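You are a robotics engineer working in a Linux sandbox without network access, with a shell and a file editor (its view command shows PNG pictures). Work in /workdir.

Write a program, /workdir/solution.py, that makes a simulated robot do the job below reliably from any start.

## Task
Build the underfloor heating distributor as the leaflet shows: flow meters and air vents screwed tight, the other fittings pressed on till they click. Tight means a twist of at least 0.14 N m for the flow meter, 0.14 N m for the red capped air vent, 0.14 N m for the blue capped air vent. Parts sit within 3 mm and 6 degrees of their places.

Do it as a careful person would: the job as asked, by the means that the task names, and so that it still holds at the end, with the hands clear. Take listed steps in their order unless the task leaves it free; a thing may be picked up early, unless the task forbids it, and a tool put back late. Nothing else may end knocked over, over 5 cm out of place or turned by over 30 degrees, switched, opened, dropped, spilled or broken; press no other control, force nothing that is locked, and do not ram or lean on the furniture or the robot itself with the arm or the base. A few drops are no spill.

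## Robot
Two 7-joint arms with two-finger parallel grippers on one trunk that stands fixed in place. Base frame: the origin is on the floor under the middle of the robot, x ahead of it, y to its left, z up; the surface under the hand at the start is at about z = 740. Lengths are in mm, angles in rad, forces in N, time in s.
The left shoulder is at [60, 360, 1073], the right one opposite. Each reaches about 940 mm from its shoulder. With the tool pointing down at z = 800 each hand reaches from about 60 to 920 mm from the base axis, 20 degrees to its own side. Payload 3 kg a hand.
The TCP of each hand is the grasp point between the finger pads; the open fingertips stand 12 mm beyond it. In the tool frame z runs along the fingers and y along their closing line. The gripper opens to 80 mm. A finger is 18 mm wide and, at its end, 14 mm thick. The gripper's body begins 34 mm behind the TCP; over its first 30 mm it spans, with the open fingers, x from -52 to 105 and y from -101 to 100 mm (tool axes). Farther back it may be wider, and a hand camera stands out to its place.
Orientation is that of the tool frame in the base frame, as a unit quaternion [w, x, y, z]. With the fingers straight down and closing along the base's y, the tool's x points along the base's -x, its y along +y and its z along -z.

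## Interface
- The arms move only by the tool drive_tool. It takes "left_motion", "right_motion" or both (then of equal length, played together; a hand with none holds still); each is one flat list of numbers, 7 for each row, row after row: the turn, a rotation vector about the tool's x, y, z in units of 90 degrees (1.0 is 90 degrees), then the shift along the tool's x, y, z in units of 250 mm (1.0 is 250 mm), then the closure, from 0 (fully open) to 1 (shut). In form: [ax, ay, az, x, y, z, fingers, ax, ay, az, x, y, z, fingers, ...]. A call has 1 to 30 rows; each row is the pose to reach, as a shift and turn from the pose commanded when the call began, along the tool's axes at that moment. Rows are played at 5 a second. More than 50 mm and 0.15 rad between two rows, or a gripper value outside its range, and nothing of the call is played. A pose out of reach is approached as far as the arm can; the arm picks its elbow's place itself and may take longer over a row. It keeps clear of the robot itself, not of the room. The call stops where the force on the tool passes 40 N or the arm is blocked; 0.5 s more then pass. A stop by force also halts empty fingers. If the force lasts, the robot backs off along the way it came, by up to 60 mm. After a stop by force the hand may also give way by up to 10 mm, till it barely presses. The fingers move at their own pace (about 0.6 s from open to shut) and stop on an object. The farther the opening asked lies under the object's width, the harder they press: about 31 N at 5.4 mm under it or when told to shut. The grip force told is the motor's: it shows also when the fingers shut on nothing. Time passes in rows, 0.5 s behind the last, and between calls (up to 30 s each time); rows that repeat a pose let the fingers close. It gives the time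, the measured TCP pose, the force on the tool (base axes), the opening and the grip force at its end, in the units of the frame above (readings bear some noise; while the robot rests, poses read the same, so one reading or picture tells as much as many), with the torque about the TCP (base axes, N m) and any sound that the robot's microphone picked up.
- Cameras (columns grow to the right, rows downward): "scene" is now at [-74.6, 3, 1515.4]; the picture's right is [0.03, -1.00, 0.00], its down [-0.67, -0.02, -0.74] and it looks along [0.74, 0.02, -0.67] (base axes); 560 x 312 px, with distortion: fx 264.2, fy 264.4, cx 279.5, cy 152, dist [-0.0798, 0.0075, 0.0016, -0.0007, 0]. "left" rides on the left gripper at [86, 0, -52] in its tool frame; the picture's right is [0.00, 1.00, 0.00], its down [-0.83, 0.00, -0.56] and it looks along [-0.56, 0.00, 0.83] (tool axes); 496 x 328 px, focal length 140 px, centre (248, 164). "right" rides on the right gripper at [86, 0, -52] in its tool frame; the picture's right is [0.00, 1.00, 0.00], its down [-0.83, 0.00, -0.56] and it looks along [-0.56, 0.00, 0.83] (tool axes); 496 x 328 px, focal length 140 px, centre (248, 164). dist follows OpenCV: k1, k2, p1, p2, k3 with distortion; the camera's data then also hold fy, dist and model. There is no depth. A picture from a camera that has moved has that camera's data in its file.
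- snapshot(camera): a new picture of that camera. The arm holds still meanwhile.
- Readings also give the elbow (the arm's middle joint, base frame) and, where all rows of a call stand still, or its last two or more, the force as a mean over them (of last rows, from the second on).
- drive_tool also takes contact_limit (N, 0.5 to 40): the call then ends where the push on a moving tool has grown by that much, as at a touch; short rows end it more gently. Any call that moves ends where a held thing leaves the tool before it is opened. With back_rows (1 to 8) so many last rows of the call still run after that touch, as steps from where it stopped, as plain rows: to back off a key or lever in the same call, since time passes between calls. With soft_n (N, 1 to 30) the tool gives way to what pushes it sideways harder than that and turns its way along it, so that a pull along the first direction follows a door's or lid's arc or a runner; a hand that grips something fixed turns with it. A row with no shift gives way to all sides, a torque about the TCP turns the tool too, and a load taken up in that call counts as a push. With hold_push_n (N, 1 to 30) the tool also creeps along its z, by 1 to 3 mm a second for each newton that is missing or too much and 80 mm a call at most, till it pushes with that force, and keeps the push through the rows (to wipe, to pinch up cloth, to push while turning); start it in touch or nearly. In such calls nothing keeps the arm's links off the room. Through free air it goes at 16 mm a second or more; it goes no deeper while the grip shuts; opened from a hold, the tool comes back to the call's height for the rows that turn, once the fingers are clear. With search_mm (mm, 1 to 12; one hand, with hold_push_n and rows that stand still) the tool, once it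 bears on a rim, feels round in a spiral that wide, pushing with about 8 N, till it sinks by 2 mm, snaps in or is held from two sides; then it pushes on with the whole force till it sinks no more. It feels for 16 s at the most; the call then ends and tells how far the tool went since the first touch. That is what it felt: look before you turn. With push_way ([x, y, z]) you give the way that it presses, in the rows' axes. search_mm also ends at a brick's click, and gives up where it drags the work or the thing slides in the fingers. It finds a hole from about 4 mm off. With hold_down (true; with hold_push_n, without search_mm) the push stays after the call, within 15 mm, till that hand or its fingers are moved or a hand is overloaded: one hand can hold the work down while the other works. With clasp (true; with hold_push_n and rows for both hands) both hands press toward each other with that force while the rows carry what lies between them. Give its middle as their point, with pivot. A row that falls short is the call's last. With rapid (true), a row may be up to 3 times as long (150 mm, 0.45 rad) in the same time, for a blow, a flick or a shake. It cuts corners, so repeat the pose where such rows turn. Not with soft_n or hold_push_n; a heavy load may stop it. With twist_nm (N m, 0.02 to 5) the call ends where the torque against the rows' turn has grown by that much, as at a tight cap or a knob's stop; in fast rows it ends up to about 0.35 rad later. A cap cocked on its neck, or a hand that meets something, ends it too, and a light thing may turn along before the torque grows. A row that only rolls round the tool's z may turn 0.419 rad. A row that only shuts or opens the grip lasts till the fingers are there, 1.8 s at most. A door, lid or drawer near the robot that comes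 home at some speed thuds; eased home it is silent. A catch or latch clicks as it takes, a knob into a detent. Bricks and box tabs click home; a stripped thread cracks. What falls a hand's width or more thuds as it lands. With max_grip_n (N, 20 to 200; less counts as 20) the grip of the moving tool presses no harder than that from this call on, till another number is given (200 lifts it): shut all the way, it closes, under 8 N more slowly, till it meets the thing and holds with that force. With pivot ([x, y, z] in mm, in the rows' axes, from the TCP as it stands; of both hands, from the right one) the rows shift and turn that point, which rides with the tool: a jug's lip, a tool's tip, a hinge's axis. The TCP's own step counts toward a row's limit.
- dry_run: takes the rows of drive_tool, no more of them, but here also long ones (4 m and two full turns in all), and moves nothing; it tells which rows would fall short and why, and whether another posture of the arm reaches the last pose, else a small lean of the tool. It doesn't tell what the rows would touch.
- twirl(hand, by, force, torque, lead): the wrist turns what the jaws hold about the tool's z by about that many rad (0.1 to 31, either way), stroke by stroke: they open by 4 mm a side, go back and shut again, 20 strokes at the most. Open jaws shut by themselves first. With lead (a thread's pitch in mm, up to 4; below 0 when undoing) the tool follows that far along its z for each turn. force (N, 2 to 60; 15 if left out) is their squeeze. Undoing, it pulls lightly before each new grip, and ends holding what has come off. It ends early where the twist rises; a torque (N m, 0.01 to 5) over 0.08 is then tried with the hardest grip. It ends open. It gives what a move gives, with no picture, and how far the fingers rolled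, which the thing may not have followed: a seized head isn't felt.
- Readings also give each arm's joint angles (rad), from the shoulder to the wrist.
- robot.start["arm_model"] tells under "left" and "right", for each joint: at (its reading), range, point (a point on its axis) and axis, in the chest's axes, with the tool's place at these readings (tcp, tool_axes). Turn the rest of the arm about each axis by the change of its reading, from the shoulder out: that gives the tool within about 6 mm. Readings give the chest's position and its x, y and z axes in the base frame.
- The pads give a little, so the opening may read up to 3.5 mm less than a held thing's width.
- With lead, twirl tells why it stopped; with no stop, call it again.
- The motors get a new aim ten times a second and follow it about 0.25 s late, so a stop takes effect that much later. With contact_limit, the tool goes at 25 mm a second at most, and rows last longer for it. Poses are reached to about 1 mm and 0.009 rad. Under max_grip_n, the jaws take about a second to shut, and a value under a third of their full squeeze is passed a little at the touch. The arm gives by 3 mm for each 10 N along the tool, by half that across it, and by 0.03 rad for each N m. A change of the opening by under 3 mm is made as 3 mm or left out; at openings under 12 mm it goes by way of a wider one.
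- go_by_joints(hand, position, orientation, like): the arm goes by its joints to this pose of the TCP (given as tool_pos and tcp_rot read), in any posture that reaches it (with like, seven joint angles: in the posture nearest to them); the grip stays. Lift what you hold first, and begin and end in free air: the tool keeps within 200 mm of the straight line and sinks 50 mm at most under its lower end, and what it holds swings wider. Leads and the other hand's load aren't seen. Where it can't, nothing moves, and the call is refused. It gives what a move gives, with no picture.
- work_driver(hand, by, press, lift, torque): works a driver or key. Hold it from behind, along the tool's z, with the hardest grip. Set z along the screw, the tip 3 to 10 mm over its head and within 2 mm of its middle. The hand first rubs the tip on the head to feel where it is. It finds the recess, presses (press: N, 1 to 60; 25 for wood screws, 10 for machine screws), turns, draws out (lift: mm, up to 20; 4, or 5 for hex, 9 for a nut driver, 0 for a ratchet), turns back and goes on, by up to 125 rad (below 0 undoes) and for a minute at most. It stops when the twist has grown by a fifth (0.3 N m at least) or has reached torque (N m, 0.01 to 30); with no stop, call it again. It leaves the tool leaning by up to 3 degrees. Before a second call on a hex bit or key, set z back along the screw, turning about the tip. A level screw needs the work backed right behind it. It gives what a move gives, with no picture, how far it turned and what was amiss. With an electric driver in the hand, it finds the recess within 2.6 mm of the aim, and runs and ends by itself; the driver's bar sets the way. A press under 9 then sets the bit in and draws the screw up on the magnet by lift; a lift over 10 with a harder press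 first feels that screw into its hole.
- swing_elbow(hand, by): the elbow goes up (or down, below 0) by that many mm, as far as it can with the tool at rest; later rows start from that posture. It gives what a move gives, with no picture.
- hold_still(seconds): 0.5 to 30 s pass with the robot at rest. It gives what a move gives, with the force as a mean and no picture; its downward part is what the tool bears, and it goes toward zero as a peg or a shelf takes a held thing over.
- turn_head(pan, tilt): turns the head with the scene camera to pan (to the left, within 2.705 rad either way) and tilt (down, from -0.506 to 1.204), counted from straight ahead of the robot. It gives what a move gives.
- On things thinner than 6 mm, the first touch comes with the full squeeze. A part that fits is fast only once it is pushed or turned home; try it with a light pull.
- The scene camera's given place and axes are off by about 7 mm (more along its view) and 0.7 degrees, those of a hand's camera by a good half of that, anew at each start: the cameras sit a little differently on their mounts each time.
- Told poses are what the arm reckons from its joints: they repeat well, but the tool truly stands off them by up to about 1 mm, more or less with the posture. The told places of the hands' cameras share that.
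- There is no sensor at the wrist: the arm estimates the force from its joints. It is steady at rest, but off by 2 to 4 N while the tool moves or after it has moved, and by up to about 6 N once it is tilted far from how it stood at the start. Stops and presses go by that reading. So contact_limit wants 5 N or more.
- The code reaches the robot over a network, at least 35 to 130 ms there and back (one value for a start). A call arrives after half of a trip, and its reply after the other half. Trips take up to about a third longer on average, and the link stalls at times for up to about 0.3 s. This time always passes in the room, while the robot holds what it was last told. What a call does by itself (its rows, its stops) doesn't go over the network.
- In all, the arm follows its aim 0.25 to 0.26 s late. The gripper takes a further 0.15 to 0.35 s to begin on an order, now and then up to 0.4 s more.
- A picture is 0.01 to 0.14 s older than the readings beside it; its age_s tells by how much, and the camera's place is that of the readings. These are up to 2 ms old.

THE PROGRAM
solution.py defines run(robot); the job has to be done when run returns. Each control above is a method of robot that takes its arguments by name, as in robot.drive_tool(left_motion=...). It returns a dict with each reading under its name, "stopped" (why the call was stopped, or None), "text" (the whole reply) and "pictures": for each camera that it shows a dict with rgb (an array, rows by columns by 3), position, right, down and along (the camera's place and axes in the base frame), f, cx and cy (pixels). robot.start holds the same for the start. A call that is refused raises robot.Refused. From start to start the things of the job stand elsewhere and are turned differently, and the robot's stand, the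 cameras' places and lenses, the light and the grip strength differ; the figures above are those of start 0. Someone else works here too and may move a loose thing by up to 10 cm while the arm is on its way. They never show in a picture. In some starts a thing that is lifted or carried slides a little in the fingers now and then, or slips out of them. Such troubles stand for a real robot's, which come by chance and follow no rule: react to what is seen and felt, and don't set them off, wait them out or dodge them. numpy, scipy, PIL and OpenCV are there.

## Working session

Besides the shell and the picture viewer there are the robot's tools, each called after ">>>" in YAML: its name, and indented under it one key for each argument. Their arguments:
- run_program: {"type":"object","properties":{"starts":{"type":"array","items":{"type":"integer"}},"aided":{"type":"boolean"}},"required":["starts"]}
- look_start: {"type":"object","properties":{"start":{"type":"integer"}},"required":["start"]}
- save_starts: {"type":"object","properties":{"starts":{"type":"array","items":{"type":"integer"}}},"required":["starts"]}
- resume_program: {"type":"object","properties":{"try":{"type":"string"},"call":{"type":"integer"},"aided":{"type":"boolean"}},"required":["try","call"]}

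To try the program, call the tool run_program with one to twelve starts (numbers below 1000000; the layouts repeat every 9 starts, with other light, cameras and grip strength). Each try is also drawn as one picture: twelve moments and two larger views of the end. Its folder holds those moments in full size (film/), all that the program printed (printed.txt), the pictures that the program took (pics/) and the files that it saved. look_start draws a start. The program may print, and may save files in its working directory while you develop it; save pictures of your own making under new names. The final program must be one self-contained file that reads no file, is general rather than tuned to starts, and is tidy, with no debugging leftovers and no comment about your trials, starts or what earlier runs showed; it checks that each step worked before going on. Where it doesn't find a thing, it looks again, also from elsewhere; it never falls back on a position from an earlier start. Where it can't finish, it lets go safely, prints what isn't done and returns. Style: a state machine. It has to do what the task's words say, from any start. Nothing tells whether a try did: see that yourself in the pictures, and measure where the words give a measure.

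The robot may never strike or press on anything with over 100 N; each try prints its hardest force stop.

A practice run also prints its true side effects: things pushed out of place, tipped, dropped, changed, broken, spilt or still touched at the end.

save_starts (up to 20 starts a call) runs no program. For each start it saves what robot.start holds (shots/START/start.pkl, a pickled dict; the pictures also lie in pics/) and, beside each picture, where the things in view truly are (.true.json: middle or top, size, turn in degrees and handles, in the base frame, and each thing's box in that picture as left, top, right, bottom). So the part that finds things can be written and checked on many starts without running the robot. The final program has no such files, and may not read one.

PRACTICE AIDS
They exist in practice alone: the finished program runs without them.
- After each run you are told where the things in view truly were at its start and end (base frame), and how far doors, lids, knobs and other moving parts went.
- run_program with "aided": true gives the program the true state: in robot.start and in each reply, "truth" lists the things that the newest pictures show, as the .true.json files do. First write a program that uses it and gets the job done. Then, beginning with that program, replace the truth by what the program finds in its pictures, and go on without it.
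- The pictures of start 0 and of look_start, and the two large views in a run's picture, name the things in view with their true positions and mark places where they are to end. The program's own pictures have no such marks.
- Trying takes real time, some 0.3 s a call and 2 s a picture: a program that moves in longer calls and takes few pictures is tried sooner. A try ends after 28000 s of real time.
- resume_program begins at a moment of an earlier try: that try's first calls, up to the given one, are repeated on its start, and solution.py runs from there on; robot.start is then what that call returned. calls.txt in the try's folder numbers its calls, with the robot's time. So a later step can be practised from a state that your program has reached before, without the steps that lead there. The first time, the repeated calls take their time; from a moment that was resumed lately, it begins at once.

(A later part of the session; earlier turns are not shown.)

```bash
cd /workdir/dev; cat src/20_camera.py src/30_fit.py
```

```text
# ---------------------------------------------------------------- pictures

GRIPPER_ROW = 282
TABLE_HUE = vec(0.15, 0, -0.21)         # logarithms of the table's red, green and blue under white light


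class View:
    """A picture of a hand's camera, with the place that it was taken from."""

    def __init__(self, picture, mount, tint, fingers):
        self.tint, self.fingers = tint, fingers
        self.rgb, self.focal = np.ascontiguousarray(picture["rgb"]), picture["f"]
        self.centre = vec(picture["cx"], picture["cy"]) - 0.5
        axes = np.c_[picture["right"], picture["down"], picture["along"]]
        self.told = vec(*picture["position"]), Rotation.from_matrix(axes).as_matrix()
        self.correct(mount)

    def correct(self, mount):
        """Applies the shift and twist by which the camera sits off its told place."""
        pos, rot = self.told
        self.pos = pos + rot @ mount[:3]
        self.rot = rot @ about(mount[3:])

    def project(self, points):
        """The pixels of these points, and their depths."""
        local = (points - self.pos) @ self.rot
        return local[..., :2] / np.maximum(local[..., 2:], 5.0) * self.focal + self.centre, local[..., 2]

    def rays(self, pixels):
        plane = (pixels - self.centre) / self.focal
        return unit(np.concatenate([plane, np.ones_like(plane[..., :1])], -1) @ self.rot.T)

    def meet(self, pixels, height):
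        rays = self.rays(pixels)
        return self.pos + rays * ((height - self.pos[2]) / rays[..., 2])[..., None]

    def within(self, pixels, border=2):
        """Whether pixels lie in the picture, off the gripper's body that fills its last rows."""
        return ((pixels > border) & (pixels < vec(self.rgb.shape[1] - 1, GRIPPER_ROW) - border)).all(-1)

    @cached_property
    def colours(self):
        """How much each pixel looks red, blue, white, black and brass; lightness counts against the wood nearby."""
        rgb = np.log(self.rgb + np.float32(4)) - self.tint
        u, v, light = rgb[..., 0] - rgb[..., 1], rgb[..., 2] - rgb[..., 1], rgb.max(2)
        wood = ramp(u - v, 0.18, 0.28) * ramp(u, 0.45, 0.3) * ramp(v, -0.6, -0.45)
        wood[GRIPPER_ROW:] = 0
        around = np.median(light[:180:3, ::3])
        for size in (101, 41):
            total, weight = (cv2.blur(cv2.blur(layer, (size, size)), (size, size)) for layer in (wood * light, wood))
            around = (total + 0.1 * around) / (weight + 0.1)
        light = light - around
        return np.array([ramp(u, 0.35, 0.65) * ramp(v, -0.7, -0.4), ramp(v - u, 0.35, 0.75),
                         ramp(abs(u - v), 0.24, 0.1) * ramp(light, -0.45, -0.15),
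                         ramp(light + 1.2 * (u - v), -0.15, -0.55) * ramp(abs(u - v), 0.5, 0.25),
                         ramp(v, -0.35, -0.6) * ramp(u, 0.75, 0.5), 0 * u, 0 * u], np.float32)

    def cover(self, things, colour):
        """Which pixels the pieces of one colour of these things fill."""
        mask = np.zeros(self.rgb.shape[:2], np.uint8)
        for thing in things:
            for solid in thing.shape.solids:
                if solid.colour == colour:
                    pixels, depths = self.project(thing.place(solid.corners))
                    if depths.max() > 5:
                        cv2.fillConvexPoly(mask, cv2.convexHull(np.int32(pixels * 8)), 1, shift=3)
        return cv2.dilate(mask, np.ones((5, 5))) > 0

    def behold(self, things, pixels):
        """The distance, colour and number of the solid that each pixel would show, of these things."""
        rays = self.rays(pixels)
        nearest, colours, solids = np.full(len(rays), np.inf), np.full(len(rays), WOOD), np.full(len(rays), -1)
        for number, thing in enumerate(things):
            aimed = np.flatnonzero(np.linalg.norm(np.cross(rays, thing.middle - self.pos), axis=1) < thing.shape.radius)
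            if len(aimed):
                depths, which = thing.cast(self.pos, rays[aimed])
                nearer = depths < nearest[aimed]
                aimed, which = aimed[nearer], which[nearer]
                nearest[aimed], colours[aimed] = depths[nearer], thing.shape.colours[which]
                solids[aimed] = which + 100 * number
        return nearest, colours, solids


def colour_cast(views, table):
    """What a camera adds to the logarithms of red, green and blue, judged by the bare front of the table."""
    spots = np.dstack(np.meshgrid(np.arange(480, 640, 8), np.arange(-300, 300, 8), table)).reshape(-1, 3)
    samples = []
    for view in views:
        pixels, depths = view.project(spots)
        columns, rows = np.int32(pixels[view.within(pixels) & (depths > 15)]).T
        samples.append(np.log(view.rgb[rows, columns] + np.float32(4)))
    samples = np.vstack(samples)
    return np.float32(np.median(samples - samples[:, 1:2], 0) - TABLE_HUE)


def peak(patch):
    """Where the highest point of a 3 x 3 patch of samples lies, counted from its middle."""
    slope = vec(patch[2, 1] - patch[0, 1], patch[1, 2] - patch[1, 0]) / 2
    mixed = (patch[2, 2] + patch[0, 0] - patch[2, 0] - patch[0, 2]) / 4
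    bend = np.diag([patch[2, 1] + patch[0, 1], patch[1, 2] + patch[1, 0]]) - 2 * patch[1, 1] * np.eye(2)
    return -np.linalg.lstsq(bend + mixed * (1 - np.eye(2)), slope, rcond=None)[0]


def table_map(view, grid):
    """The table's grain as seen from above, and the mm per pixel where it can be used."""
    pixels, depths = view.project(grid)
    u, v = np.float32(pixels).transpose(2, 0, 1)
    rgb = cv2.remap(view.rgb, u, v, cv2.INTER_CUBIC).astype(np.float32) + 8
    coarseness = 1 / (np.minimum(*(np.hypot(np.gradient(u, axis=k), np.gradient(v, axis=k)) for k in (0, 1))) + 1e-6)
    good = (depths > 20) & (u > 3) & (u < view.rgb.shape[1] - 4) & (v > 3) & (v < 200) & (coarseness < 3)
    red, green, blue = rgb.transpose(2, 0, 1)
    things = (blue > 1.15 * red) | (green < 0.58 * red) | (rgb.max(2) < 60) | (blue < 0.33 * red)
    good &= cv2.dilate(np.uint8(things), np.ones((11, 11))) == 0
    grain = cv2.GaussianBlur(np.log(blue), (0, 0), 1.3) - cv2.GaussianBlur(np.log(blue), (0, 0), 6)
    return grain, np.where(cv2.erode(np.uint8(good), np.ones((33, 33))) > 0, coarseness, np.inf)


def table_marks(views, grid, slack, half=14):
    """Marks on the table that several views show, as rows of mark, view, pixel and weight."""
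    grains, coarseness = map(np.array, zip(*(table_map(view, grid) for view in views)))
    sharpest = coarseness.argmin(0)
    strength = np.take_along_axis(np.array([cv2.cornerMinEigenVal(g, 15) for g in grains]), sharpest[None], 0)[0]
    strength[np.isfinite(coarseness).sum(0) < 2] = 0
    wide = half + slack
    strength[:wide], strength[-wide:], strength[:, :wide], strength[:, -wide:] = 0, 0, 0, 0
    spots = np.argwhere((strength == cv2.dilate(strength, np.ones((21, 21)))) & (strength > 0))
    rows = []
    for mark, (i, j) in enumerate(sorted(spots, key=lambda s: -strength[s[0], s[1]])[:150]):
        patch = grains[sharpest[i, j], i - half:i + half + 1, j - half:j + half + 1]
        sightings = []
        for k in np.flatnonzero(np.isfinite(coarseness[:, i, j])):
            match = cv2.matchTemplate(grains[k, i - wide:i + wide + 1, j - wide:j + wide + 1], patch,
                                      cv2.TM_CCOEFF_NORMED)
            a, b = np.unravel_index(match.argmax(), match.shape)
            if match[a, b] > 0.75 and min(a, b) > 0 and max(a, b) < 2 * slack:
                shift = vec(a, b) - slack + np.clip(peak(match[a - 1:a + 2, b - 1:b + 2]), -1, 1)
                pixel = views[k].project(grid[i, j] + flat(shift))[0]
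                sightings.append((mark, k, *pixel, 1 / (0.3 + 0.3 * coarseness[k, i, j])))
        if len(sightings) > 1:
            rows += sightings
    return np.array(rows).reshape(-1, 5)


def calibrate(views, table, rough):
    """The mount with which a camera's views agree on the table's marks; in the rough pass, also the table's height."""
    middle = np.mean([view.pos for view in views], 0).round()
    xs, ys = np.meshgrid(middle[0] + np.arange(-220, 280), middle[1] + np.arange(-300, 320), indexing="ij")
    rows = table_marks(views, np.dstack([xs, ys, np.full(xs.shape, table)]), 12 if rough else 4)
    if len(rows) < 60:
        raise Trouble("too few marks on the table to calibrate a camera")
    marks, weights = np.unique(rows[:, 0], return_inverse=True)[1], rows[:, 4]

    def scatter(values):
        places = np.zeros((len(rows), 3))
        for k, view in enumerate(views):
            view.correct(values[:6])
            places[rows[:, 1] == k] = view.meet(rows[rows[:, 1] == k, 2:4], table + values[6:].sum())
        means = np.c_[[np.bincount(marks, places[:, k] * weights ** 2) for k in (0, 1)]].T
        means /= np.bincount(marks, weights ** 2)[:, None]
        return ((places[:, :2] - means[marks]) * weights[:, None]).ravel()

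    best = least_squares(scatter, np.zeros(7 if rough else 6), loss="cauchy", f_scale=0.7).x
    if np.median(np.abs(scatter(best))) > 1:
        raise Trouble("the views of the table do not agree")
    return best[:6], table + best[6:].sum()


# ---------------------------------------------------------------- finding things in pictures

SLIDE, LIFT, SPIN, TIP = [0, 1], [2], [5], [3, 4]       # ways in which a thing may be off
FREE = SLIDE + LIFT + TIP + SPIN


def outline(thing, view, others, near=None):
    """Points on a thing's visible colour edges: places, pixels, outward ways, colours within and without."""
    eye = (view.pos - thing.pos) @ thing.rot
    pieces = []
    for k, solid in enumerate(thing.shape.solids):
        front = solid.normals @ eye > solid.levels
        edges = solid.edges[front[solid.edges[:, 2]] != front[solid.edges[:, 3]]]
        a, b = solid.corners[edges[:, 0]], solid.corners[edges[:, 1]]
        counts = np.ceil(np.linalg.norm(b - a, axis=1) / 3).astype(int)
        edge = np.repeat(np.arange(len(a)), counts)
        share = (np.arange(len(edge)) - (np.cumsum(counts) - counts)[edge] + 0.5) / counts[edge]
        points = a[edge] + share[:, None] * (b - a)[edge]
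        pieces.append(np.c_[points, points + 0.05 * unit(b - a)[edge],
                            points + 0.01 * (points - solid.corners.mean(0)), np.full(len(edge), k)])
    pieces = np.vstack(pieces)
    points, owner = thing.place(pieces[:, :3]), pieces[:, 9].astype(int)
    pixels, depths = view.project(points)
    keep = (depths > 15) & view.within(pixels, 4)
    if near is not None:
        keep &= np.linalg.norm(points - near[0], axis=1) < near[1]
    pieces, points, owner, pixels = pieces[keep], points[keep], owner[keep], pixels[keep]
    along, away = (view.project(thing.place(pieces[:, k:k + 3]))[0] - pixels for k in (3, 6))
    ways = unit(along[:, ::-1] * [1, -1] + 1e-12)
    ways *= np.sign(np.sum(ways * away, 1))[:, None]
    scene = [thing, *others, *view.fingers]
    _, inner, solids = view.behold(scene, pixels - ways)
    behind, outer, _ = view.behold(scene, pixels + 1.2 * ways)
    keep = (solids == owner) & (behind > np.linalg.norm(points - view.pos, axis=1) - 4)
    keep &= (inner != outer) & (np.minimum(inner, outer) < GREY)
    return points[keep], pixels[keep], ways[keep], inner[keep], outer[keep]


def edge_offsets(view, pixels, ways, inner, outer, reach):
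    """How far along their ways the picture's edges lie from these pixels; NaN where there is none."""
    steps = np.arange(-reach - 2, reach + 2.1, 0.5)
    u, v = np.float32(pixels[:, None] + steps[None, :, None] * ways[:, None]).transpose(2, 0, 1)
    rgb = cv2.remap(view.rgb, u, v, cv2.INTER_CUBIC, borderMode=cv2.BORDER_REPLICATE).astype(np.float32)
    looks = np.array([cv2.remap(colour, u, v, cv2.INTER_LINEAR) for colour in view.colours])
    index = np.arange(len(pixels))
    sides = looks[inner, index] - looks[outer, index]
    contrast = ramp(sides[:, :-6] - sides[:, 6:], 0.1, 0.5)
    response = np.linalg.norm(rgb[:, 4:-2] - rgb[:, 2:-4], axis=2) * contrast
    best = response[:, 1:-1].argmax(1) + 1
    before, top, after = (response[index, best + k] for k in (-1, 0, 1))
    offsets = steps[best + 3] + 0.25 * (after - before) / np.maximum(2 * top - before - after, 1e-3)
    return np.where((top > 6) & (top >= before) & (top >= after), offsets, np.nan)


@dataclass
class Fit:
    """A thing's pose in pictures; how many points of its outline they should show, and the share that they do."""
    pose: Pose
    points: int
    share: float


def settle(thing, views, ways_off, others=(), near=None, reaches=(4, 2.5, 1.5)):
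    """The pose near a thing's own in which its outline lies on the pictures' edges."""
    others = [t for t in others if t is not thing]
    pivot = thing.middle if near is None else near[0]
    basis = np.eye(6)[ways_off] if np.ndim(ways_off) == 1 else np.array(ways_off)
    for reach in reaches:
        slopes, offsets = [np.zeros((0, len(basis)))], [np.zeros(0)]
        for view in views:
            points, pixels, ways, inner, outer = outline(thing, view, others, near)
            if len(points):
                shifts = basis[:, None, :3] + np.cross(np.radians(basis[:, None, 3:]), points - pivot)
                slopes.append(np.sum((view.project(points + 0.1 * shifts)[0] - pixels) * ways, 2).T * 10)
                offsets.append(edge_offsets(view, pixels, ways, inner, outer, reach))
        slopes, offsets = np.vstack(slopes), np.concatenate(offsets)
        found = np.isfinite(offsets)
        slopes, misses, step = slopes[found], offsets[found], np.zeros(len(basis))
        for scale in (reach, reach / 2, 0.7, 0.5, 0.5):
            weights = 1 / (1 + ((misses - slopes @ step) / scale) ** 2)
            step = np.linalg.solve(slopes.T * weights @ slopes + 0.3 * np.eye(len(basis)), slopes.T * weights @ misses)
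        shift, twist = np.split(step @ basis, 2)
        thing = Thing(thing.name, thing.turned(about(twist), pivot).shifted(shift))
    return Fit(thing, len(offsets), np.sum(abs(misses - slopes @ step) < 1) / max(len(offsets), 1))


class Search:
    """Looks in some views for things that explain colours which the known things leave unexplained."""

    def __init__(self, views, known):
        self.views, self.known, self.rng = views, [], np.random.default_rng(0)
        self.votes = []
        for view in views:
            colours = view.colours.copy()
            for colour in (WHITE, BLACK):       # wide stretches of these are the room
                colours[colour] *= ramp(cv2.blur(colours[colour], (81, 81)), 0.7, 0.45)
            votes = 2 * colours - 1
            votes[:, view.cover(view.fingers, GREY)] = 0
            self.votes.append(votes)
        self.explain(known)

    def explain(self, things):
        """Where known things are, their colours count for nothing and other colours may be hidden."""
        self.known += things
        for view, votes in zip(self.views, self.votes):
            for colour in range(WOOD):
                mask = view.cover(things, colour)
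                votes[:, mask] = np.maximum(votes[:, mask], 0)
                for shown in (WHITE, BLACK) if colour == GREY else (colour,):
                    votes[shown, mask] = 0

    def likeness(self, shape, places, rots):
        """From -1 to 1: how well the views show a shape's colours in each of these poses."""
        points, normals, colours = shape.skin
        turned = np.float32(rots).transpose(0, 2, 1)
        points, normals = np.float32(places)[:, None] + points @ turned, normals @ turned
        total, weight = 0, 1
        for view, votes in zip(self.views, self.votes):
            sight = points - np.float32(view.pos)
            local = sight @ np.float32(view.rot)
            pixels = local[..., :2] * (view.focal / np.maximum(local[..., 2:], 5)) + np.float32(view.centre + 0.5)
            seen = view.within(pixels) & (local[..., 2] > 15)
            facing = np.maximum(-np.einsum("hnk,hnk->hn", normals, sight), 0)
            nearness = np.minimum(250 / np.linalg.norm(sight[:, 0], axis=1), 1) ** 2
            weights = facing * seen * (nearness / (facing.sum(1) + 1e-3))[:, None]
            columns, rows = np.int32(pixels * seen[..., None]).transpose(2, 0, 1)
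            total, weight = total + (weights * votes[colours, rows, columns]).sum(1), weight + weights.sum(1)
        return total / weight

    def guesses(self, shape, rots, floors):
        """Places where the shape, so turned and lying on such floors, would cover a pixel of its colour."""
        points, _, colours = shape.skin
        chosen, source = (self.rng.integers(count, size=len(rots)) for count in (len(points), len(self.views)))
        offsets = np.einsum("hij,hj->hi", rots, points[chosen])
        heights = floors - (rots[:, 2] @ shape.corners.T).min(1) + offsets[:, 2]
        places = np.full(offsets.shape, np.nan)
        for k, (view, votes) in enumerate(zip(self.views, self.votes)):
            for colour in set(colours):
                pixels = np.argwhere(votes[colour] > 0.3)[:, ::-1]
                pixels = pixels[view.rays(pixels)[:, 2] < -0.2]
                mine = (source == k) & (colours[chosen] == colour)
                if len(pixels):
                    places[mine] = view.meet(self.rng.choice(pixels, mine.sum()), heights[mine]) - offsets[mine]
        return places

    def find(self, name, rots, floors, allowed, ways_off):
        """The best pose of a thing, grown from guesses with these turns, and its likeness."""
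        shape = SHAPES[name]
        places = self.guesses(shape, rots, floors)
        kept = np.flatnonzero(allowed(places + rots @ shape.middle))[:1200 if len(ways_off) < 4 else 8000]
        if not len(kept):
            return None, -1.0
        places, rots = places[kept], rots[kept]
        scores = self.likeness(shape, places, rots)
        spread = np.zeros(6)
        spread[ways_off] = np.r_[np.ones(3), np.full(3, 80 / shape.radius)][ways_off]
        for size in (5, 3, 1.5) if len(ways_off) < 4 else (6, 5, 4, 3, 2, 1.5, 1):
            best = np.argsort(-scores)[:20 if len(ways_off) < 4 else 40]
            steps = self.rng.normal(size=(len(best), 20, 6)) * size * spread
            steps[:, 0] = 0
            steps, parents = steps.reshape(-1, 6), np.repeat(best, 20)
            middles = places[parents] + rots[parents] @ shape.middle + steps[:, :3]
            rots = about(steps[:, 3:]) @ rots[parents]
            places = middles - rots @ shape.middle
            scores = self.likeness(shape, places, rots) - ~allowed(middles)
            if size > 2:            # each line of descent keeps its best, so that none is crowded out early
                winners = scores.reshape(-1, 20).argmax(1) + 20 * np.arange(len(best))
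                places, rots, scores = places[winners], rots[winners], scores[winners]
        best = scores.argmax()
        return Thing(name, Pose(places[best], rots[best])), float(scores[best])

    def resting(self, name, tilt, floor, allowed, yaws=(0, 360)):
        rots = turn("z", self.rng.uniform(*yaws, size=(8000, 1))) @ turn("x", tilt)
        return self.find(name, rots, floor, allowed, SLIDE + SPIN)

    def fallen(self, name, floors, allowed):
        if name in BARS:        # a bar may lie on any side, but neither steeply nor end for end
            rots = turn("ZXY", self.rng.normal(size=(30000, 3)) * [15, 6, 90])
        else:
            rots = Rotation.from_quat(self.rng.normal(size=(30000, 4))).as_matrix()
        return self.find(name, rots, self.rng.choice(floors, len(rots)), allowed, FREE)
```

```bash
cd /workdir/dev; cat src/35_world.py
```

```text
# ---------------------------------------------------------------- what stands where

@dataclass(frozen=True)
class Kind:
    width: float            # between the pads
    heights: tuple          # of the pads' middle over the foot; beyond the first two, for fallen parts alone
    entered: float          # a foot that stands no higher than this over its seat has found its stud
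    screwed: bool = False
    round: bool = True
    rim: float = 10.0       # how high the foot stands where it has missed
    rests: tuple = (0, 90)  # the tilts at which it lies still
    topple: float = 8.0     # let go at twice this angle from such a tilt, it still falls back


KINDS = {
    "bar": Kind(32.0, (16,), 4.0, round=False, rim=BAR_TOP),
    "clamp": Kind(20.0, (13.5, 15, 7, 10), 5.5, round=False, topple=17.0),
    "meter": Kind(14.6, (38, 43, 35), 7.3, screwed=True, rests=(0, 97)),
    "actuator": Kind(39.2, (32, 37, 25), 5.5, rests=(0, 90, 143, 180)),
    "vent": Kind(28.6, (27, 31, 22), 6.3, screwed=True),
    "thermometer": Kind(33.2, (15, 19, 8, 11), 7.4, rests=(0, 58, 90, 180)),
    "wheel": Kind(40.0, (15, 19, 8, 11), 6.0, rests=(0, 47, 90, 180)),
}
REST_HEIGHT, OUTLETS = 26.0, 18.0       # a bar's underside on its rest; how far its outlets hang down
WALL = 245.0                            # how far behind the board's middle the leaflet stands


def kind_of(thing):
    return KINDS[thing.name.split()[-1]]


def stands(thing):
    return thing.tilt < 4


def nearest_rest(part):
    return min(kind_of(part).rests, key=lambda rest: abs(rest - part.tilt))


def toppled(part, floor):
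    """The pose that a part takes when it is let go on a floor."""
    axis = unit(np.cross(UP, part.rot[:, 2]) + 1e-12)
    pose = part.turned(about(axis * (nearest_rest(part) - part.tilt)), part.middle)
    return pose.shifted((floor - pose.place(part.shape.corners)[:, 2].min()) * UP)


class Slot:
    """A place in the distributor, given in the frame of the board or bar that carries it."""

    def __init__(self, name, base, offset):
        self.name, self.base, self.offset, self.filled = name, base, Pose(offset, np.eye(3)), False
        self.part = Thing(name, self.seat)

    @property
    def seat(self):
        return self.base @ self.offset


def leaflet(board):
    """All slots, in the order in which they are filled."""
    bars = {colour: Slot(f"{colour} bar", board, SEATS[colour]) for colour in ("blue", "red")}

    def on_bar(colour, name, along):
        return Slot(name, bars[colour].part, vec(0, along, BAR_TOP))

    return [*bars.values(),
            *(Slot("clamp", board, SEATS[colour] + vec(0, y, BAR_TOP)) for y in BRACKETS for colour in SEATS),
            *(on_bar("red", "flow meter", y) for y in sorted(STUDS)),
            *(on_bar("blue", "actuator", y) for y in STUDS),
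            *(on_bar(colour, f"{colour} vent", VENT_STUD) for colour in ("blue", "red")),
            *(on_bar(colour, f"{colour} thermometer", DIAL_STUD) for colour in ("red", "blue")),
            *(on_bar(colour, f"{colour} wheel", WHEEL_STEM) for colour in ("red", "blue"))]


class Terrain:
    """The heights of some things, as seen from above."""
    CORNER, SIZE = np.array([0, -1200]), np.array([1400, 2400])

    def __init__(self, things):
        self.things, self.grids = things, {}

    def shortfall(self, points, margin):
        """By how much sets of points would have to rise to keep a margin from the things."""
        if margin not in self.grids:
            self.grids[margin] = np.zeros(self.SIZE, np.float32)
            for thing in self.things:
                heights, corner = thing.relief(margin)
                i, j = corner - self.CORNER
                window = self.grids[margin][i:i + heights.shape[0], j:j + heights.shape[1]]
                np.maximum(window, heights, out=window)
        cells = np.clip(np.int32(points[..., :2] - self.CORNER + 0.5), 0, self.SIZE - 1)
        return (self.grids[margin][cells[..., 0], cells[..., 1]] - points[..., 2]).max(-1)


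class World:
    """What is known of the table and the things on it."""
    RARITY = ("bar", "actuator", "wheel", "thermometer", "vent", "meter", "clamp")      # plainest to see first

    def __init__(self, table):
        self.table, self.board = table, None
        self.rests, self.slots, self.loose, self.missing = [], [], [], []

    @property
    def fixtures(self):
        return [self.board, *self.rests, *(slot.part for slot in self.slots if slot.filled)] if self.board else []

    @property
    def things(self):
        return self.fixtures + self.loose

    def terrain(self, without=None):
        return Terrain([thing for thing in self.things if thing is not without])

    def vacant(self, points, shunned=()):
        """Whether points lie where the middle of a further thing can be, and off some shunned places."""
        x, y, z = points.T
        far = self.board.pos[0] + WALL + 40 if self.board else 1000
        free = (x > 380) & (x < far) & (abs(y) < 800) & (z > self.table) & (z < self.table + 150)
        for place in shunned:
            free &= np.linalg.norm(points - place, axis=1) > 30
        for thing in self.things:
            near = np.flatnonzero(free & (np.linalg.norm(points - thing.middle, axis=1) < thing.shape.radius))
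            free[near] = ~thing.shape.holds(thing.inverse().place(points[near]))
        return free

    def lose(self, part):
        self.loose.remove(part)
        self.missing.append(part)

    def refit(self, thing, views, distance, **options):
        """A thing's pose in those views that are near enough; what stands is taken to stay upright."""
        views = [view for view in views if np.linalg.norm(view.pos - thing.middle) < distance + thing.shape.radius]
        if stands(thing) or len(views) < 2 or abs(thing.tilt - nearest_rest(thing)) < 0.1:
            spinless = stands(thing) and thing.name != "board" and kind_of(thing).round
            return settle(thing, views, SLIDE if spinless else SLIDE + SPIN, self.things, **options)
        fit = settle(thing, views, FREE, self.things, **options)
        rested = Thing(thing.name, toppled(fit.pose, self.table))
        if abs(rested.middle[2] - fit.pose.middle[2]) < 3 and abs(rested.tilt - fit.pose.tilt) < 6:
            others = [other for other in self.things if other is not thing]
            return settle(rested, views, SLIDE + SPIN, others, reaches=(2.5, 1.5))
        return fit

    def review(self, views):
        """Corrects the poses of the loose parts that these views show well, or finds them missing."""
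        for part in list(self.loose):
            fit = self.refit(part, views, 200)
            if fit.points > 15 and fit.share > 0.45:
                part.put(fit.pose)
            elif fit.points > 25 and fit.share < (0.2 if stands(part) else 0.35):
                self.lose(part)

    def find_board(self, views):
        guess, _ = Search(views, []).resting("board", 0, self.table, self.vacant, (-25, 25))
        fit = guess and self.refit(guess, views, 300)
        if not fit or fit.share < 0.4:
            raise Trouble("the board is not to be seen")
        self.board = Thing("board", fit.pose)
        self.slots = leaflet(self.board)
        self.missing = [Thing(slot.name, slot.seat) for slot in self.slots]

    def find_missing(self, views):
        search = Search(views, self.things)
        for part in sorted(self.missing, key=lambda part: self.RARITY.index(part.name.split()[-1])):
            fit = self.sighting(part.name, search)
            if fit:
                part.put(fit.pose)
                self.missing.remove(part)
                self.loose.append(part)
                search.explain([part])
                if part.name in BARS and len(self.rests) < len(BARS):
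                    self.rests.append(Thing("rest", part.at_height(self.table)))

    def guess(self, name, tilt, search, shunned):
        """Where the pictures' colours suggest a part that rests at a tilt or, with none, lies anyhow."""
        allowed = partial(self.vacant, shunned=shunned)
        if tilt is None:
            tops = vec(0, 0, 0, 0, 12, *(seat[2] + BAR_TOP for seat in SEATS.values()))
            return search.fallen(name, self.table + tops, allowed)
        if name in BARS:
            return search.resting(name, 0, self.table + REST_HEIGHT - OUTLETS, allowed, (-25, 25))
        return search.resting(name, tilt, self.table, allowed)

    def sighting(self, name, search):
        """The best fit of a part that is not yet accounted for; None if there is none."""
        best, needed, enough = (None, 0.33, 0.55) if name in BARS else (None, 0.42, 0.75)
        for tilt in (0, None) if name in BARS else (*KINDS[name.split()[-1]].rests, None):
            tried = []
            while len(tried) < 3 and not (best and best.share > enough):
                guess, likeness = self.guess(name, tilt, search, tried)
                if likeness < -0.15:
                    break
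                tried.append(guess.middle)
                for spin in (0, 180) if tilt else (0,):         # colours alone hardly tell one end from the other
                    start = Thing(name, guess.turned(turn("z", spin), guess.middle))
                    fit = self.refit(start, search.views, 350, reaches=(4, 3, 2.5, 2, 1.5))
                    if fit.points > 15 and fit.share > needed and self.vacant(fit.pose.middle[None])[0]:
                        best, needed = fit, fit.share + (0.06 if stands(fit.pose) else 0.02)
        return best
```

```bash
cd /workdir/dev; cat src/40_plan.py src/50_hand.py
```

```text
# ---------------------------------------------------------------- planning grips and routes

PAD = 3.5                               # from the TCP to the pads' middle, along the fingers
HUB, WRIST_RADIUS = 207.0, 60           # from the TCP back to the wrist; how thick that is
SPIN_STEP = 15
SPINS = np.arange(-180, 180, SPIN_STEP)
SPARE = 14.0                            # how much wider than a part the fingers open to take it
BAR_OPENING, BAR_GRIP, BAR_DEPTH, ROCKING = 62.0, 25.0, 4.0, 12.0


def box_points(low, high, step):
    axes = [np.linspace(a, b, int(np.ceil((b - a) / step)) + 1) for a, b in zip(low, high)]
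    points = np.stack(np.meshgrid(*axes), -1).reshape(-1, 3)
    return points[((points == low) | (points == high)).any(1)]


@lru_cache
def gripper_points(opening):
    """Points on the fingers, body, plug, camera and wrist, in the tool's frame."""
    finger = box_points((-9, 0, -34), (9, 14, 12), 4.7)
    finger[:, 1] = opening / 2 + finger[:, 1] * (1 + ramp(finger[:, 2], 0, -26) * 12 / 14)
    return np.float32(np.vstack([
        finger, finger * [1, -1, 1],
        box_points((-20, -102, -50), (20, 102, -34), 9), box_points((-31, -102, -90), (31, 102, -50), 16),
        box_points((-52, -16, -81), (-20, 16, -44), 9), box_points((20, -14, -74), (110, 14, -42), 9),
        *(drum(55, (z, z - 30), GREY, sides=16).corners for z in (-110, -170, -230))]))


def shoulder(side):
    return vec(60, 360 * SIGN[side], 1073)


def wrist(side, pos, rot):
    """The wrist's middle at these tool poses; it lies off the tool's axis, toward the raised elbow."""
    ahead = rot[..., 2]
    hub = pos - HUB * ahead
    forearm = unit(hub - shoulder(side)) - 0.5 * UP
    return hub - 88 * unit(forearm - np.sum(forearm * ahead, -1, keepdims=True) * ahead)


def arm_shortfall(terrain, side, pos, rot):
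    """By how much tool poses would have to rise for the wrist to clear the things."""
    spine = [pos - way * rot[..., 2] for way in (150, 180, HUB, 240)]
    return terrain.shortfall(np.stack([*spine, wrist(side, pos, rot)], -2), WRIST_RADIUS)


def strain(side, pos, rot, table):
    """How awkward poses are for an arm: 0 if handy, infinite if out of its reach."""
    middle = wrist(side, pos, rot)
    stretch, back = np.linalg.norm(middle - shoulder(side), axis=-1), middle - pos
    twist = SIGN[side] * np.degrees(np.arctan2(np.sum(back * rot[..., 1], -1), np.sum(back * rot[..., 0], -1)))
    twist = wrap(twist + 30) - 30
    possible = (stretch < 716) & (twist < 124) & (SIGN[side] * heading(rot) > -166) & (middle[..., 2] > table + 100)
    cost = np.interp(stretch, (670, 705, 716), (0, 1.4, 3)) + np.interp(abs(twist), (45, 100, 124), (0, 0.5, 3))
    return np.where(possible, cost + ramp(-SIGN[side] * pos[..., 1], 80, 220), np.inf)


def ease(world, terrain, side, poses, opening):
    """How good each of an array of tool poses is: its room in mm, less its strain; -inf if it is impossible."""
    pos, rot = np.float32(poses.pos).reshape(-1, 3), np.float32(poses.rot).reshape(-1, 3, 3)
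    strains, room = strain(side, pos, rot, world.table), np.full(len(pos), -np.inf)
    hopeful = np.flatnonzero(np.isfinite(strains) & (arm_shortfall(terrain, side, pos, rot) <= 0))
    cloud = gripper_points(opening)
    for margin, points in ((0, cloud[::9]), (1.5, cloud), (3, cloud), (5, cloud)):
        points = pos[hopeful, None] + points @ rot[hopeful].transpose(0, 2, 1)
        free = (points[..., 2] > world.table + 1 + margin / 3) & (points[..., 0] < world.board.pos[0] + WALL - margin)
        hopeful = hopeful[free.all(1) & (terrain.shortfall(points, margin) <= 0)]
        room[hopeful] = margin or -np.inf
    return (room - strains).reshape(poses.pos.shape[:-1])


def grip(spin, lean, point, shy=0.0):
    """The tool's pose in a part's frame, with the pads' middle at a point or a little short of it."""
    rot = tool(spin, lean)
    return Pose(point - (PAD + shy) * rot[:, 2], rot)


def combined(frames, grips):
    """The tool's poses for each grip on each frame, as one pose of arrays."""
    (places, rots), (offsets, turns) = ((np.array([p.pos for p in poses]), np.array([p.rot for p in poses]))
                                        for poses in (frames, grips))
    return Pose(places + np.einsum("sij,gj->gsi", rots, offsets), np.einsum("sij,gjk->gsik", rots, turns))


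def alike(pose, kind):
    """The frames in which a part looks the same."""
    level = 0 if stands(pose) else np.degrees(np.arctan2(pose.rot[2, 1], pose.rot[2, 0]))
    return [Pose(pose.pos, pose.rot @ turn("z", spin)) for spin in (SPINS + level if kind.round else (0, 180))]


@dataclass
class Move:
    """One part's way in one hand, to its slot or to a free spot on the table."""
    side: str
    part: Thing
    grip: Pose              # the tool in the part's frame, as it closes
    place: Pose             # the tool where it lets go
    width: float
    rough: bool = False     # whether the part may turn as the fingers close
    slot: Slot = None
    score: float = 0.0
    stroke: tuple = (0, 0)  # where a stroke of screwing begins and ends, as spins from the place

    @property
    def pick(self):
        return self.part @ self.grip


def release_opening(part, width):
    return width + (6.5 if part.name == "clamp" else 9.0)


class Takings:
    """Those of some grips with which a hand can take a part where it is."""

    def __init__(self, world, side, part, width, grips, rough=False):
        self.world, self.side, self.part, self.width, self.rough = world, side, part, width, rough
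        picks = combined(alike(part, kind_of(part)), grips)
        scores = ease(world, world.terrain(), side, picks, width + SPARE)
        scores -= 0.03 * np.degrees(np.arccos(np.clip(-picks.rot[..., 2, 2], -1, 1)))
        scores -= np.linspace(0, 0.3, len(grips))[:, None]
        usable = np.flatnonzero(np.isfinite(scores).any(1))
        self.grips, self.scores = [grips[g] for g in usable], scores[usable]
        self.picks = Pose(picks.pos[usable], picks.rot[usable])

    def moves(self, frames, slot=None, promise=0.0):
        """The best moves into these frames; a promise tells what each frame is worth."""
        if not self.grips:
            return []
        world, part, picks, places = self.world, self.part, self.picks, combined(frames, self.grips)
        worth = ease(world, world.terrain(part), self.side, places, release_opening(part, self.width)) + promise
        back = ahead = np.zeros(worth.shape)
        if slot and kind_of(part).screwed:          # the strokes need room to both sides
            back, ahead = (np.cumprod([np.roll(worth, way * k, 1) > 0.5 for k in range(1, 5)], 0).sum(0)
                           for way in (-1, 1))
            worth = np.where((ahead >= 2) & (back + ahead >= 3), worth + 0.6 * (back + ahead - 8), -np.inf)
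        moves = []
        for g in np.flatnonzero(np.isfinite(worth).any(1)):
            scores = self.scores[g, :, None] + worth[g]
            scores -= 0.008 * abs(heading(picks.rot[g])[:, None] - heading(places.rot[g]))
            for i, j in zip(*np.unravel_index(np.argsort(-scores, None)[:6], scores.shape)):
                if np.isfinite(scores[i, j]):
                    moves.append(Move(self.side, part, part.inverse() @ Pose(picks.pos[g, i], picks.rot[g, i]),
                                      Pose(places.pos[g, j], places.rot[g, j]), self.width, self.rough, slot,
                                      scores[i, j], (SPIN_STEP * back[g, j], -SPIN_STEP * ahead[g, j])))
        return moves


def upright_grips(kind):
    return [grip(0, lean, height * UP) for height in kind.heights[:2] for lean in range(-30, 31, 5)]


def fitting_moves(world, slot, part):
    """The moves that take a standing part straight to a slot."""
    kind = kind_of(part)
    moves = [move for side in SIGN
             for move in Takings(world, side, part, kind.width, upright_grips(kind)).moves(alike(slot.seat, kind), slot)]
    for move in moves:
        move.score -= apart(part.pos, slot.seat.pos) / 100
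    return moves


def fitters(world, slot):
    """The hands that can work at a slot."""
    kind = kind_of(slot)
    places = combined(alike(slot.seat, kind), [grip(0, lean, kind.heights[0] * UP) for lean in (0, 10, 20)])
    return [side for side in SIGN if np.isfinite(strain(side, places.pos, places.rot, world.table)).any()]


def free_spots(world, part):
    """Places in front of the board from which a part can go on to its slot, nearest first."""
    slot = min((slot for slot in world.slots if slot.name == part.name and not slot.filled),
               key=lambda slot: apart(slot.seat.pos, part.pos))
    others = [other for other in world.loose if other is not part]
    spots = [world.board.place(vec(x, y, 0)) for x in (-175, -215, -255) for y in range(-480, 481, 30)]
    spots = [spot for spot in spots
             if (apart(spot, part.pos) > 50 or not stands(part))
             and all(apart(spot, other.middle) > other.shape.radius + (55 if stands(other) else 110) for other in others)
             and any(strain(side, spot + 20 * UP, DOWN, world.table) < 0.5 for side in fitters(world, slot))]
    chosen = []
    for spot in sorted(spots, key=lambda spot: apart(spot, part.middle) + 0.3 * apart(spot, slot.seat.pos)):
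        if all(apart(spot, other) > 55 for other in chosen):
            chosen.append(spot)
    return chosen[:5]


def lying_at(part, spot, tilt, across):
    """The frames of a part that touches the table at a spot, tilted about the grip's closing line."""
    frames = []
    for yaw in SPINS:
        rot = turn("ZYZ", [yaw, tilt, -across])
        lowest = (part.shape.corners @ rot[2]).min()
        frames.append(Pose(spot - flat(rot @ part.shape.middle) - lowest * UP, rot))
    return frames


@lru_cache
def side_grips(kind, across):
    """Grips on the sides of a fallen part, with which it can be raised."""
    return [grip(spin, lean, height * UP, shy) for shy in (0, 5) for height in kind.heights
            for spin in (across, across + 180) for lean in range(-180, 180, 5)]


def rough_grips(part, tilt, across, slant):
    """Grips across or along a part, give or take a slant, with which it can only be moved."""
    frame, ends = lying_at(part, 0 * UP, tilt, across)[0], np.ptp(part.shape.corners, axis=0)
    points = frame.place(part.shape.middle + np.outer((0, -0.3, 0.3), ends * (ends == ends.max())))
    return [frame.inverse() @ grip(spin, lean, flat(point) + max(point[2], 11 + abs(lean) / 12) * UP)
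            for point in points for spin in SPINS[abs(wrap(SPINS, 90)) <= slant] for lean in (0, -15, 15, 30, 45)]


def prospects(world, part, spot, tilt, across, width):
    """For each yaw of a part that lies at a spot: how well it could be raised further."""
    kind, terrain = kind_of(part), world.terrain(part)
    grips, lower = side_grips(kind, across), max(rest for rest in kind.rests if rest < tilt - 50 or not rest)
    picks, places = (combined(lying_at(part, spot, angle, across), grips) for angle in (tilt, lower + kind.topple))
    return np.max([ease(world, terrain, side, picks, width + SPARE)
                   + ease(world, terrain, side, places, width + SPARE).max(1, keepdims=True) for side in SIGN], (0, 1))


def aside_moves(world, part):
    """Sets of moves that take a part to a free spot and leave it as upright as they can, best set first."""
    kind, spots, lies = kind_of(part), free_spots(world, part), nearest_rest(part)
    across, width = 0, kind.width
    if not kind.round and abs(part.rot[2, 1]) > 0.3:        # on its side, a clamp is raised by its ends
        across, width = 90, np.ptp(part.shape.corners[:, 0])

    def sets(takings, rest, tilt):
        for spot in spots if any(taking.grips for taking in takings) else ():
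            promise = prospects(world, part, spot, rest, across, width) if rest else 0.0
            frames = lying_at(part, spot, tilt, across)
            yield [move for taking in takings for move in taking.moves(frames, None, promise)]

    grips = upright_grips(kind) if stands(part) else side_grips(kind, across)
    square = [Takings(world, side, part, width, grips) for side in SIGN]
    for rest in kind.rests:
        for tilt in rest + kind.topple * np.arange(3):
            if tilt == lies or tilt < lies - 30:
                yield from sets(square, rest, tilt)
    for slant in (15, 45):
        grips = rough_grips(part, lies, across, slant)
        for span in (66, 48, 30):
            yield from sets([Takings(world, side, part, span, grips, True) for side in SIGN], lies, lies)


def hemmed_in(world, part):
    """Whether a part could be taken if there were no other loose parts around it."""
    bare = copy(world)
    bare.loose = [other for other in world.loose if other is part or other.name in BARS]
    return any(aside_moves(bare, part))


def bar_moves(world, slot, bar):
    """The moves that take a bar from its rest to its seat, each with the loose parts that are in its way.

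    The rest is so far off that the tool has to reach it rolled back; the bar rolls with it as the grip shuts."""
    side = "left" if bar.pos[1] > world.board.pos[1] else "right"
    axis = vec(0, BAR_GRIP, BAR_TOP / 2)
    options = []
    for lean in (-10, -16, -22):
        level = grip(90 * SIGN[side], lean, axis)
        for roll in range(24, 43, 2):
            rolled = backed(level.turned(turn("y", -roll), axis).shifted(vec(-3, 0, 0)), -BAR_DEPTH)
            move = Move(side, bar, rolled, slot.seat @ level, BAR_TOP, slot=slot)
            poses = (move.pick, rocked(move.pick, ROCKING), move.place)
            strains = sum(strain(side, pose.pos, pose.rot, world.table) for pose in poses)
            if np.isfinite(strains):
                swept = [poses[0], *(backed(poses[1], way) for way in (0, 20, 40, 60))]
                points = np.vstack([*(pose.place(gripper_points(BAR_OPENING)) for pose in swept),
                                    slot.seat.place(bar.shape.frame)])
                blockers = [part for part in world.loose
                            if part.name not in BARS and Terrain([part]).shortfall(points, 5) > 0]
                move.score = -10 * len(blockers) - roll / 4 - strains / 2
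                options.append((move, blockers))
    return sorted(options, key=lambda option: -option[0].score)


def rocked(pose, angle):
    """The tool turned about the closing line through the pads' middle."""
    return pose.turned(about(-angle * pose.rot[:, 1]), pose.place(PAD * UP))


def backed(pose, way):
    return pose.shifted(-way * pose.rot[:, 2])


def shut_in(world):
    """The loose parts that could not be taken any more once the distributor has grown around them."""
    built = [world.board, *world.rests, *(slot.part for slot in world.slots)]
    parts = []
    for part in world.loose:
        if part.name not in BARS and stands(part):
            kind = kind_of(part)
            step = min(k for k, slot in enumerate(world.slots[::-1]) if slot.name == part.name)
            terrain = Terrain([part, *built[:len(built) - step - 1]])
            picks = combined(alike(part, kind), upright_grips(kind))
            if max(ease(world, terrain, side, picks, kind.width + SPARE).max() for side in SIGN) < 1.6:
                parts.append(part)
    return parts


def waypoint(pose):
    """A tool's pose as x, y, z, its yaw, and its tilt about the base's x and y."""
    tilt = swing(-UP, pose.rot[:, 2])
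    return np.r_[pose.pos, heading(tilt.T @ pose.rot), Rotation.from_matrix(tilt).as_rotvec(degrees=True)[:2]]


def posed(row):
    return Pose(row[:3], about(flat(row[4:])) @ tool(row[3]))


def midway(start, goal):
    return posed((waypoint(start) + waypoint(goal)) / 2)


def stepped(poses, pace):
    """The rows of a motion through some poses."""
    waypoints = np.array([waypoint(pose) for pose in poses])
    steps = np.diff(waypoints, axis=0)
    costs = np.max([np.linalg.norm(steps[:, :3], axis=1) / pace, -steps[:, 2] / 15,
                    np.hypot(abs(steps[:, 3]), np.linalg.norm(steps[:, 4:], axis=1)) / 6.5], 0)
    total = np.r_[0, np.cumsum(costs + 1e-6)]
    marks = np.linspace(0, total[-1], int(np.ceil(total[-1])) + 1)[1:]
    return [posed(row) for row in np.transpose([np.interp(marks, total, column) for column in waypoints.T])]


def detour(board, start, goal):
    """The corners of a way round the distributor, for what falls in between its bars is beyond the fingers' reach."""
    (x, y, _), (goal_x, goal_y, _) = board.inverse().place(np.array([start, goal]))
    front, flank = -150, 260 if y > 20 else -215
    inward = goal_x > front and -215 < goal_y < 260
    corners = [(front, goal_y)] if inward else []
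    if x > front and (inward or goal_y / flank < 1):
        corners = [(front, flank if y / flank > 1 else y), *corners]
        if inward and abs(flank - goal_y) < goal_x - front:
            corners = [(goal_x, flank)]
    return [board.place(flat(corner)) for corner in corners]


def route(terrain, side, start, goal, cloud, floor, pace, margin, corners=()):
    """A way up, across and down toward a goal, as low as the floor and the margin over the things allow."""
    ends = np.array([waypoint(start), waypoint(goal)])
    track = np.array([start.pos, *corners, goal.pos])[:, :2]
    marks = np.r_[0, np.cumsum(np.linalg.norm(np.diff(track, axis=0), axis=1) + 1e-9)]
    rows = np.linspace(*ends, 120)
    rows[:, :2] = np.transpose([np.interp(np.linspace(0, marks[-1], len(rows)), marks, column) for column in track.T])
    line = [posed(row) for row in rows]
    points = np.array([pose.at_height(0).place(cloud) for pose in line])
    needed = np.maximum(terrain.shortfall(points, margin), floor - points[..., 2].min(1))
    rots = np.array([pose.rot for pose in line])
    needed = np.maximum(needed, rows[:, 2] + arm_shortfall(terrain, side, rows[:, :3], rots))
    needed[[0, -1]] = np.maximum(needed[[0, -1]], ends[:, 2])
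    ridge = np.minimum(np.maximum.accumulate(needed), np.maximum.accumulate(needed[::-1])[::-1])
    run = np.linspace(0, marks[-1] + np.linalg.norm(ends[1, 3:] - ends[0, 3:]), len(line))
    line = [pose.at_height(z) for pose, z in zip(line, (ridge - abs(run - run[:, None])).max(1))]
    rise = stepped([start, line[0]], pace)
    return rise + rise[-1:] + stepped(line, pace) + stepped([line[-1], goal.at_height(needed[-1])], pace)


# ---------------------------------------------------------------- the hands

CRUISE, LOW = 72.0, 10.0        # least height over the table of an empty gripper, and of a carried part
MARGIN = 17                     # kept from all things on the way


class Hand:
    def __init__(self, robot, side):
        self.robot, self.side = robot, side
        self.mount, self.tint = np.zeros(6), None               # of its camera
        self.asked, self.clicked = 80.0, False                  # the opening; whether a part was heard to go home
        self.part, self.hold, self.width = None, None, 0.0      # what it holds, and that thing's pose in the tool
        self.read(robot.start)

    def read(self, reply):
        w, *xyz = reply[f"{self.side}_tcp_rot"]
        self.pose = Pose(vec(*reply[f"{self.side}_tool_pos"]), Rotation.from_quat([*xyz, w]).as_matrix())
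        self.opening = reply[f"{self.side}_opening"]
        self.stopped, self.text = reply.get("stopped") or "", reply["text"]
        self.clicked = "snap" in self.text or self.clicked and "pop" not in self.text

    def rows(self, poses, openings):
        rows = []
        for pose, opening in zip(poses, openings):
            step = self.pose.inverse() @ pose
            rows += [*Rotation.from_matrix(step.rot).as_rotvec(degrees=True) / 90, *step.pos / 250, 1 - opening / 80]
        return {f"{self.side}_motion": [float(value) for value in rows]}

    def play(self, poses, openings=None, **options):
        """Moves through poses; tells whether it got to their end without a stop."""
        openings = np.broadcast_to(self.asked if openings is None else openings, len(poses))
        for first in range(0, len(poses), 30):
            part = slice(first, first + 30)
            self.asked = openings[part][-1]
            self.read(self.robot.drive_tool(**self.rows(poses[part], openings[part]), **options))
            if self.part:
                self.part.put(self.pose @ self.hold)
                if self.lost_hold():
                    raise Trouble(f"the {self.part.name} slipped out of the fingers")
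            if self.stopped:
                return False
        return True

    def reach(self, poses, openings=None, **options):
        """Like play, for motions that are of no use where the arm falls short of their end."""
        ended = self.play(poses, openings, **options)
        if ended and "out of reach" in self.text and not self.pose.near(poses[-1], 4, 3):
            raise Trouble(f"the {self.side} arm falls short")
        return ended

    def lost_hold(self):
        return self.opening < self.width - 6 or "left the tool" in self.stopped

    def first_miss(self, poses):
        """The first of a series of poses that the arm would fall short of; None if it reaches them all."""
        try:
            text = self.robot.dry_run(**self.rows(poses, [self.asked] * len(poses)))["text"]
        except self.robot.Refused:
            return poses[-1]
        return poses[int(re.search(r"row (\d+)", text)[1]) - 1] if "short by" in text else None

    def jaws(self, opening, **options):
        self.play([self.pose] * 2, opening, **options)

    def let_go(self, opening):
        self.part = None
        self.jaws(opening)

    def travel(self, world, goal, opening=None):
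        """Goes over all things toward a goal, and stops at the safe height above it."""
        opening = self.asked if opening is None else opening
        cloud, floor, pace, margin, corners = gripper_points(max(opening, self.asked)), CRUISE, 42, MARGIN, ()
        if self.part:
            cloud, floor, pace = np.vstack([gripper_points(self.width), self.hold.place(self.part.shape.frame)]), LOW, 28
            if self.part.name in BARS:
                margin *= 2
            else:
                corners = detour(world.board, self.pose.pos, goal.pos)
        poses = route(world.terrain(self.part), self.side, self.pose, goal, cloud, world.table + floor, pace, margin,
                      corners)
        rising = [apart(pose.pos, self.pose.pos) < 0.01 and pose is not poses[-1] for pose in poses]
        if not self.reach(poses, np.where(np.cumprod(rising), self.asked, opening)):
            raise Trouble(f"the {self.side} hand was stopped on its way")

    def feel(self, goal, limit=8.0, slow=0.0, way=UP):
        """Lines up with a goal and goes to it against a way, for the last mm slowly; tells whether it touched."""
        distance = max((self.pose.pos - goal.pos) @ way, 0.0)
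        slow = min(slow, distance)
        above, near = goal.shifted(distance * way), goal.shifted(slow * way)
        poses = stepped([self.pose, above], 10) + [above] + stepped([above, near], 15) + stepped([near, goal], 2)
        return not self.reach(poses, contact_limit=limit)

    def look(self):
        picture = self.robot.snapshot(camera=self.side)["pictures"][self.side]
        fingers = [Thing("finger", self.pose @ Pose(vec(0, way * self.opening / 2, 0), np.diag([way, way, 1.0])))
                   for way in (1, -1)]
        return View(picture, self.mount, self.tint, fingers)

    def look_twice(self, world, goal, opening=None):
        """Views from beside a goal and from over it, which together tell heights."""
        across = unit(flat(goal.rot[:, 1]))
        across *= np.sign(across @ (shoulder(self.side) - goal.pos))
        views = []
        for pose in (goal.shifted(45 * across), goal):
            self.travel(world, pose, opening)
            views.append(self.look())
        return views
```

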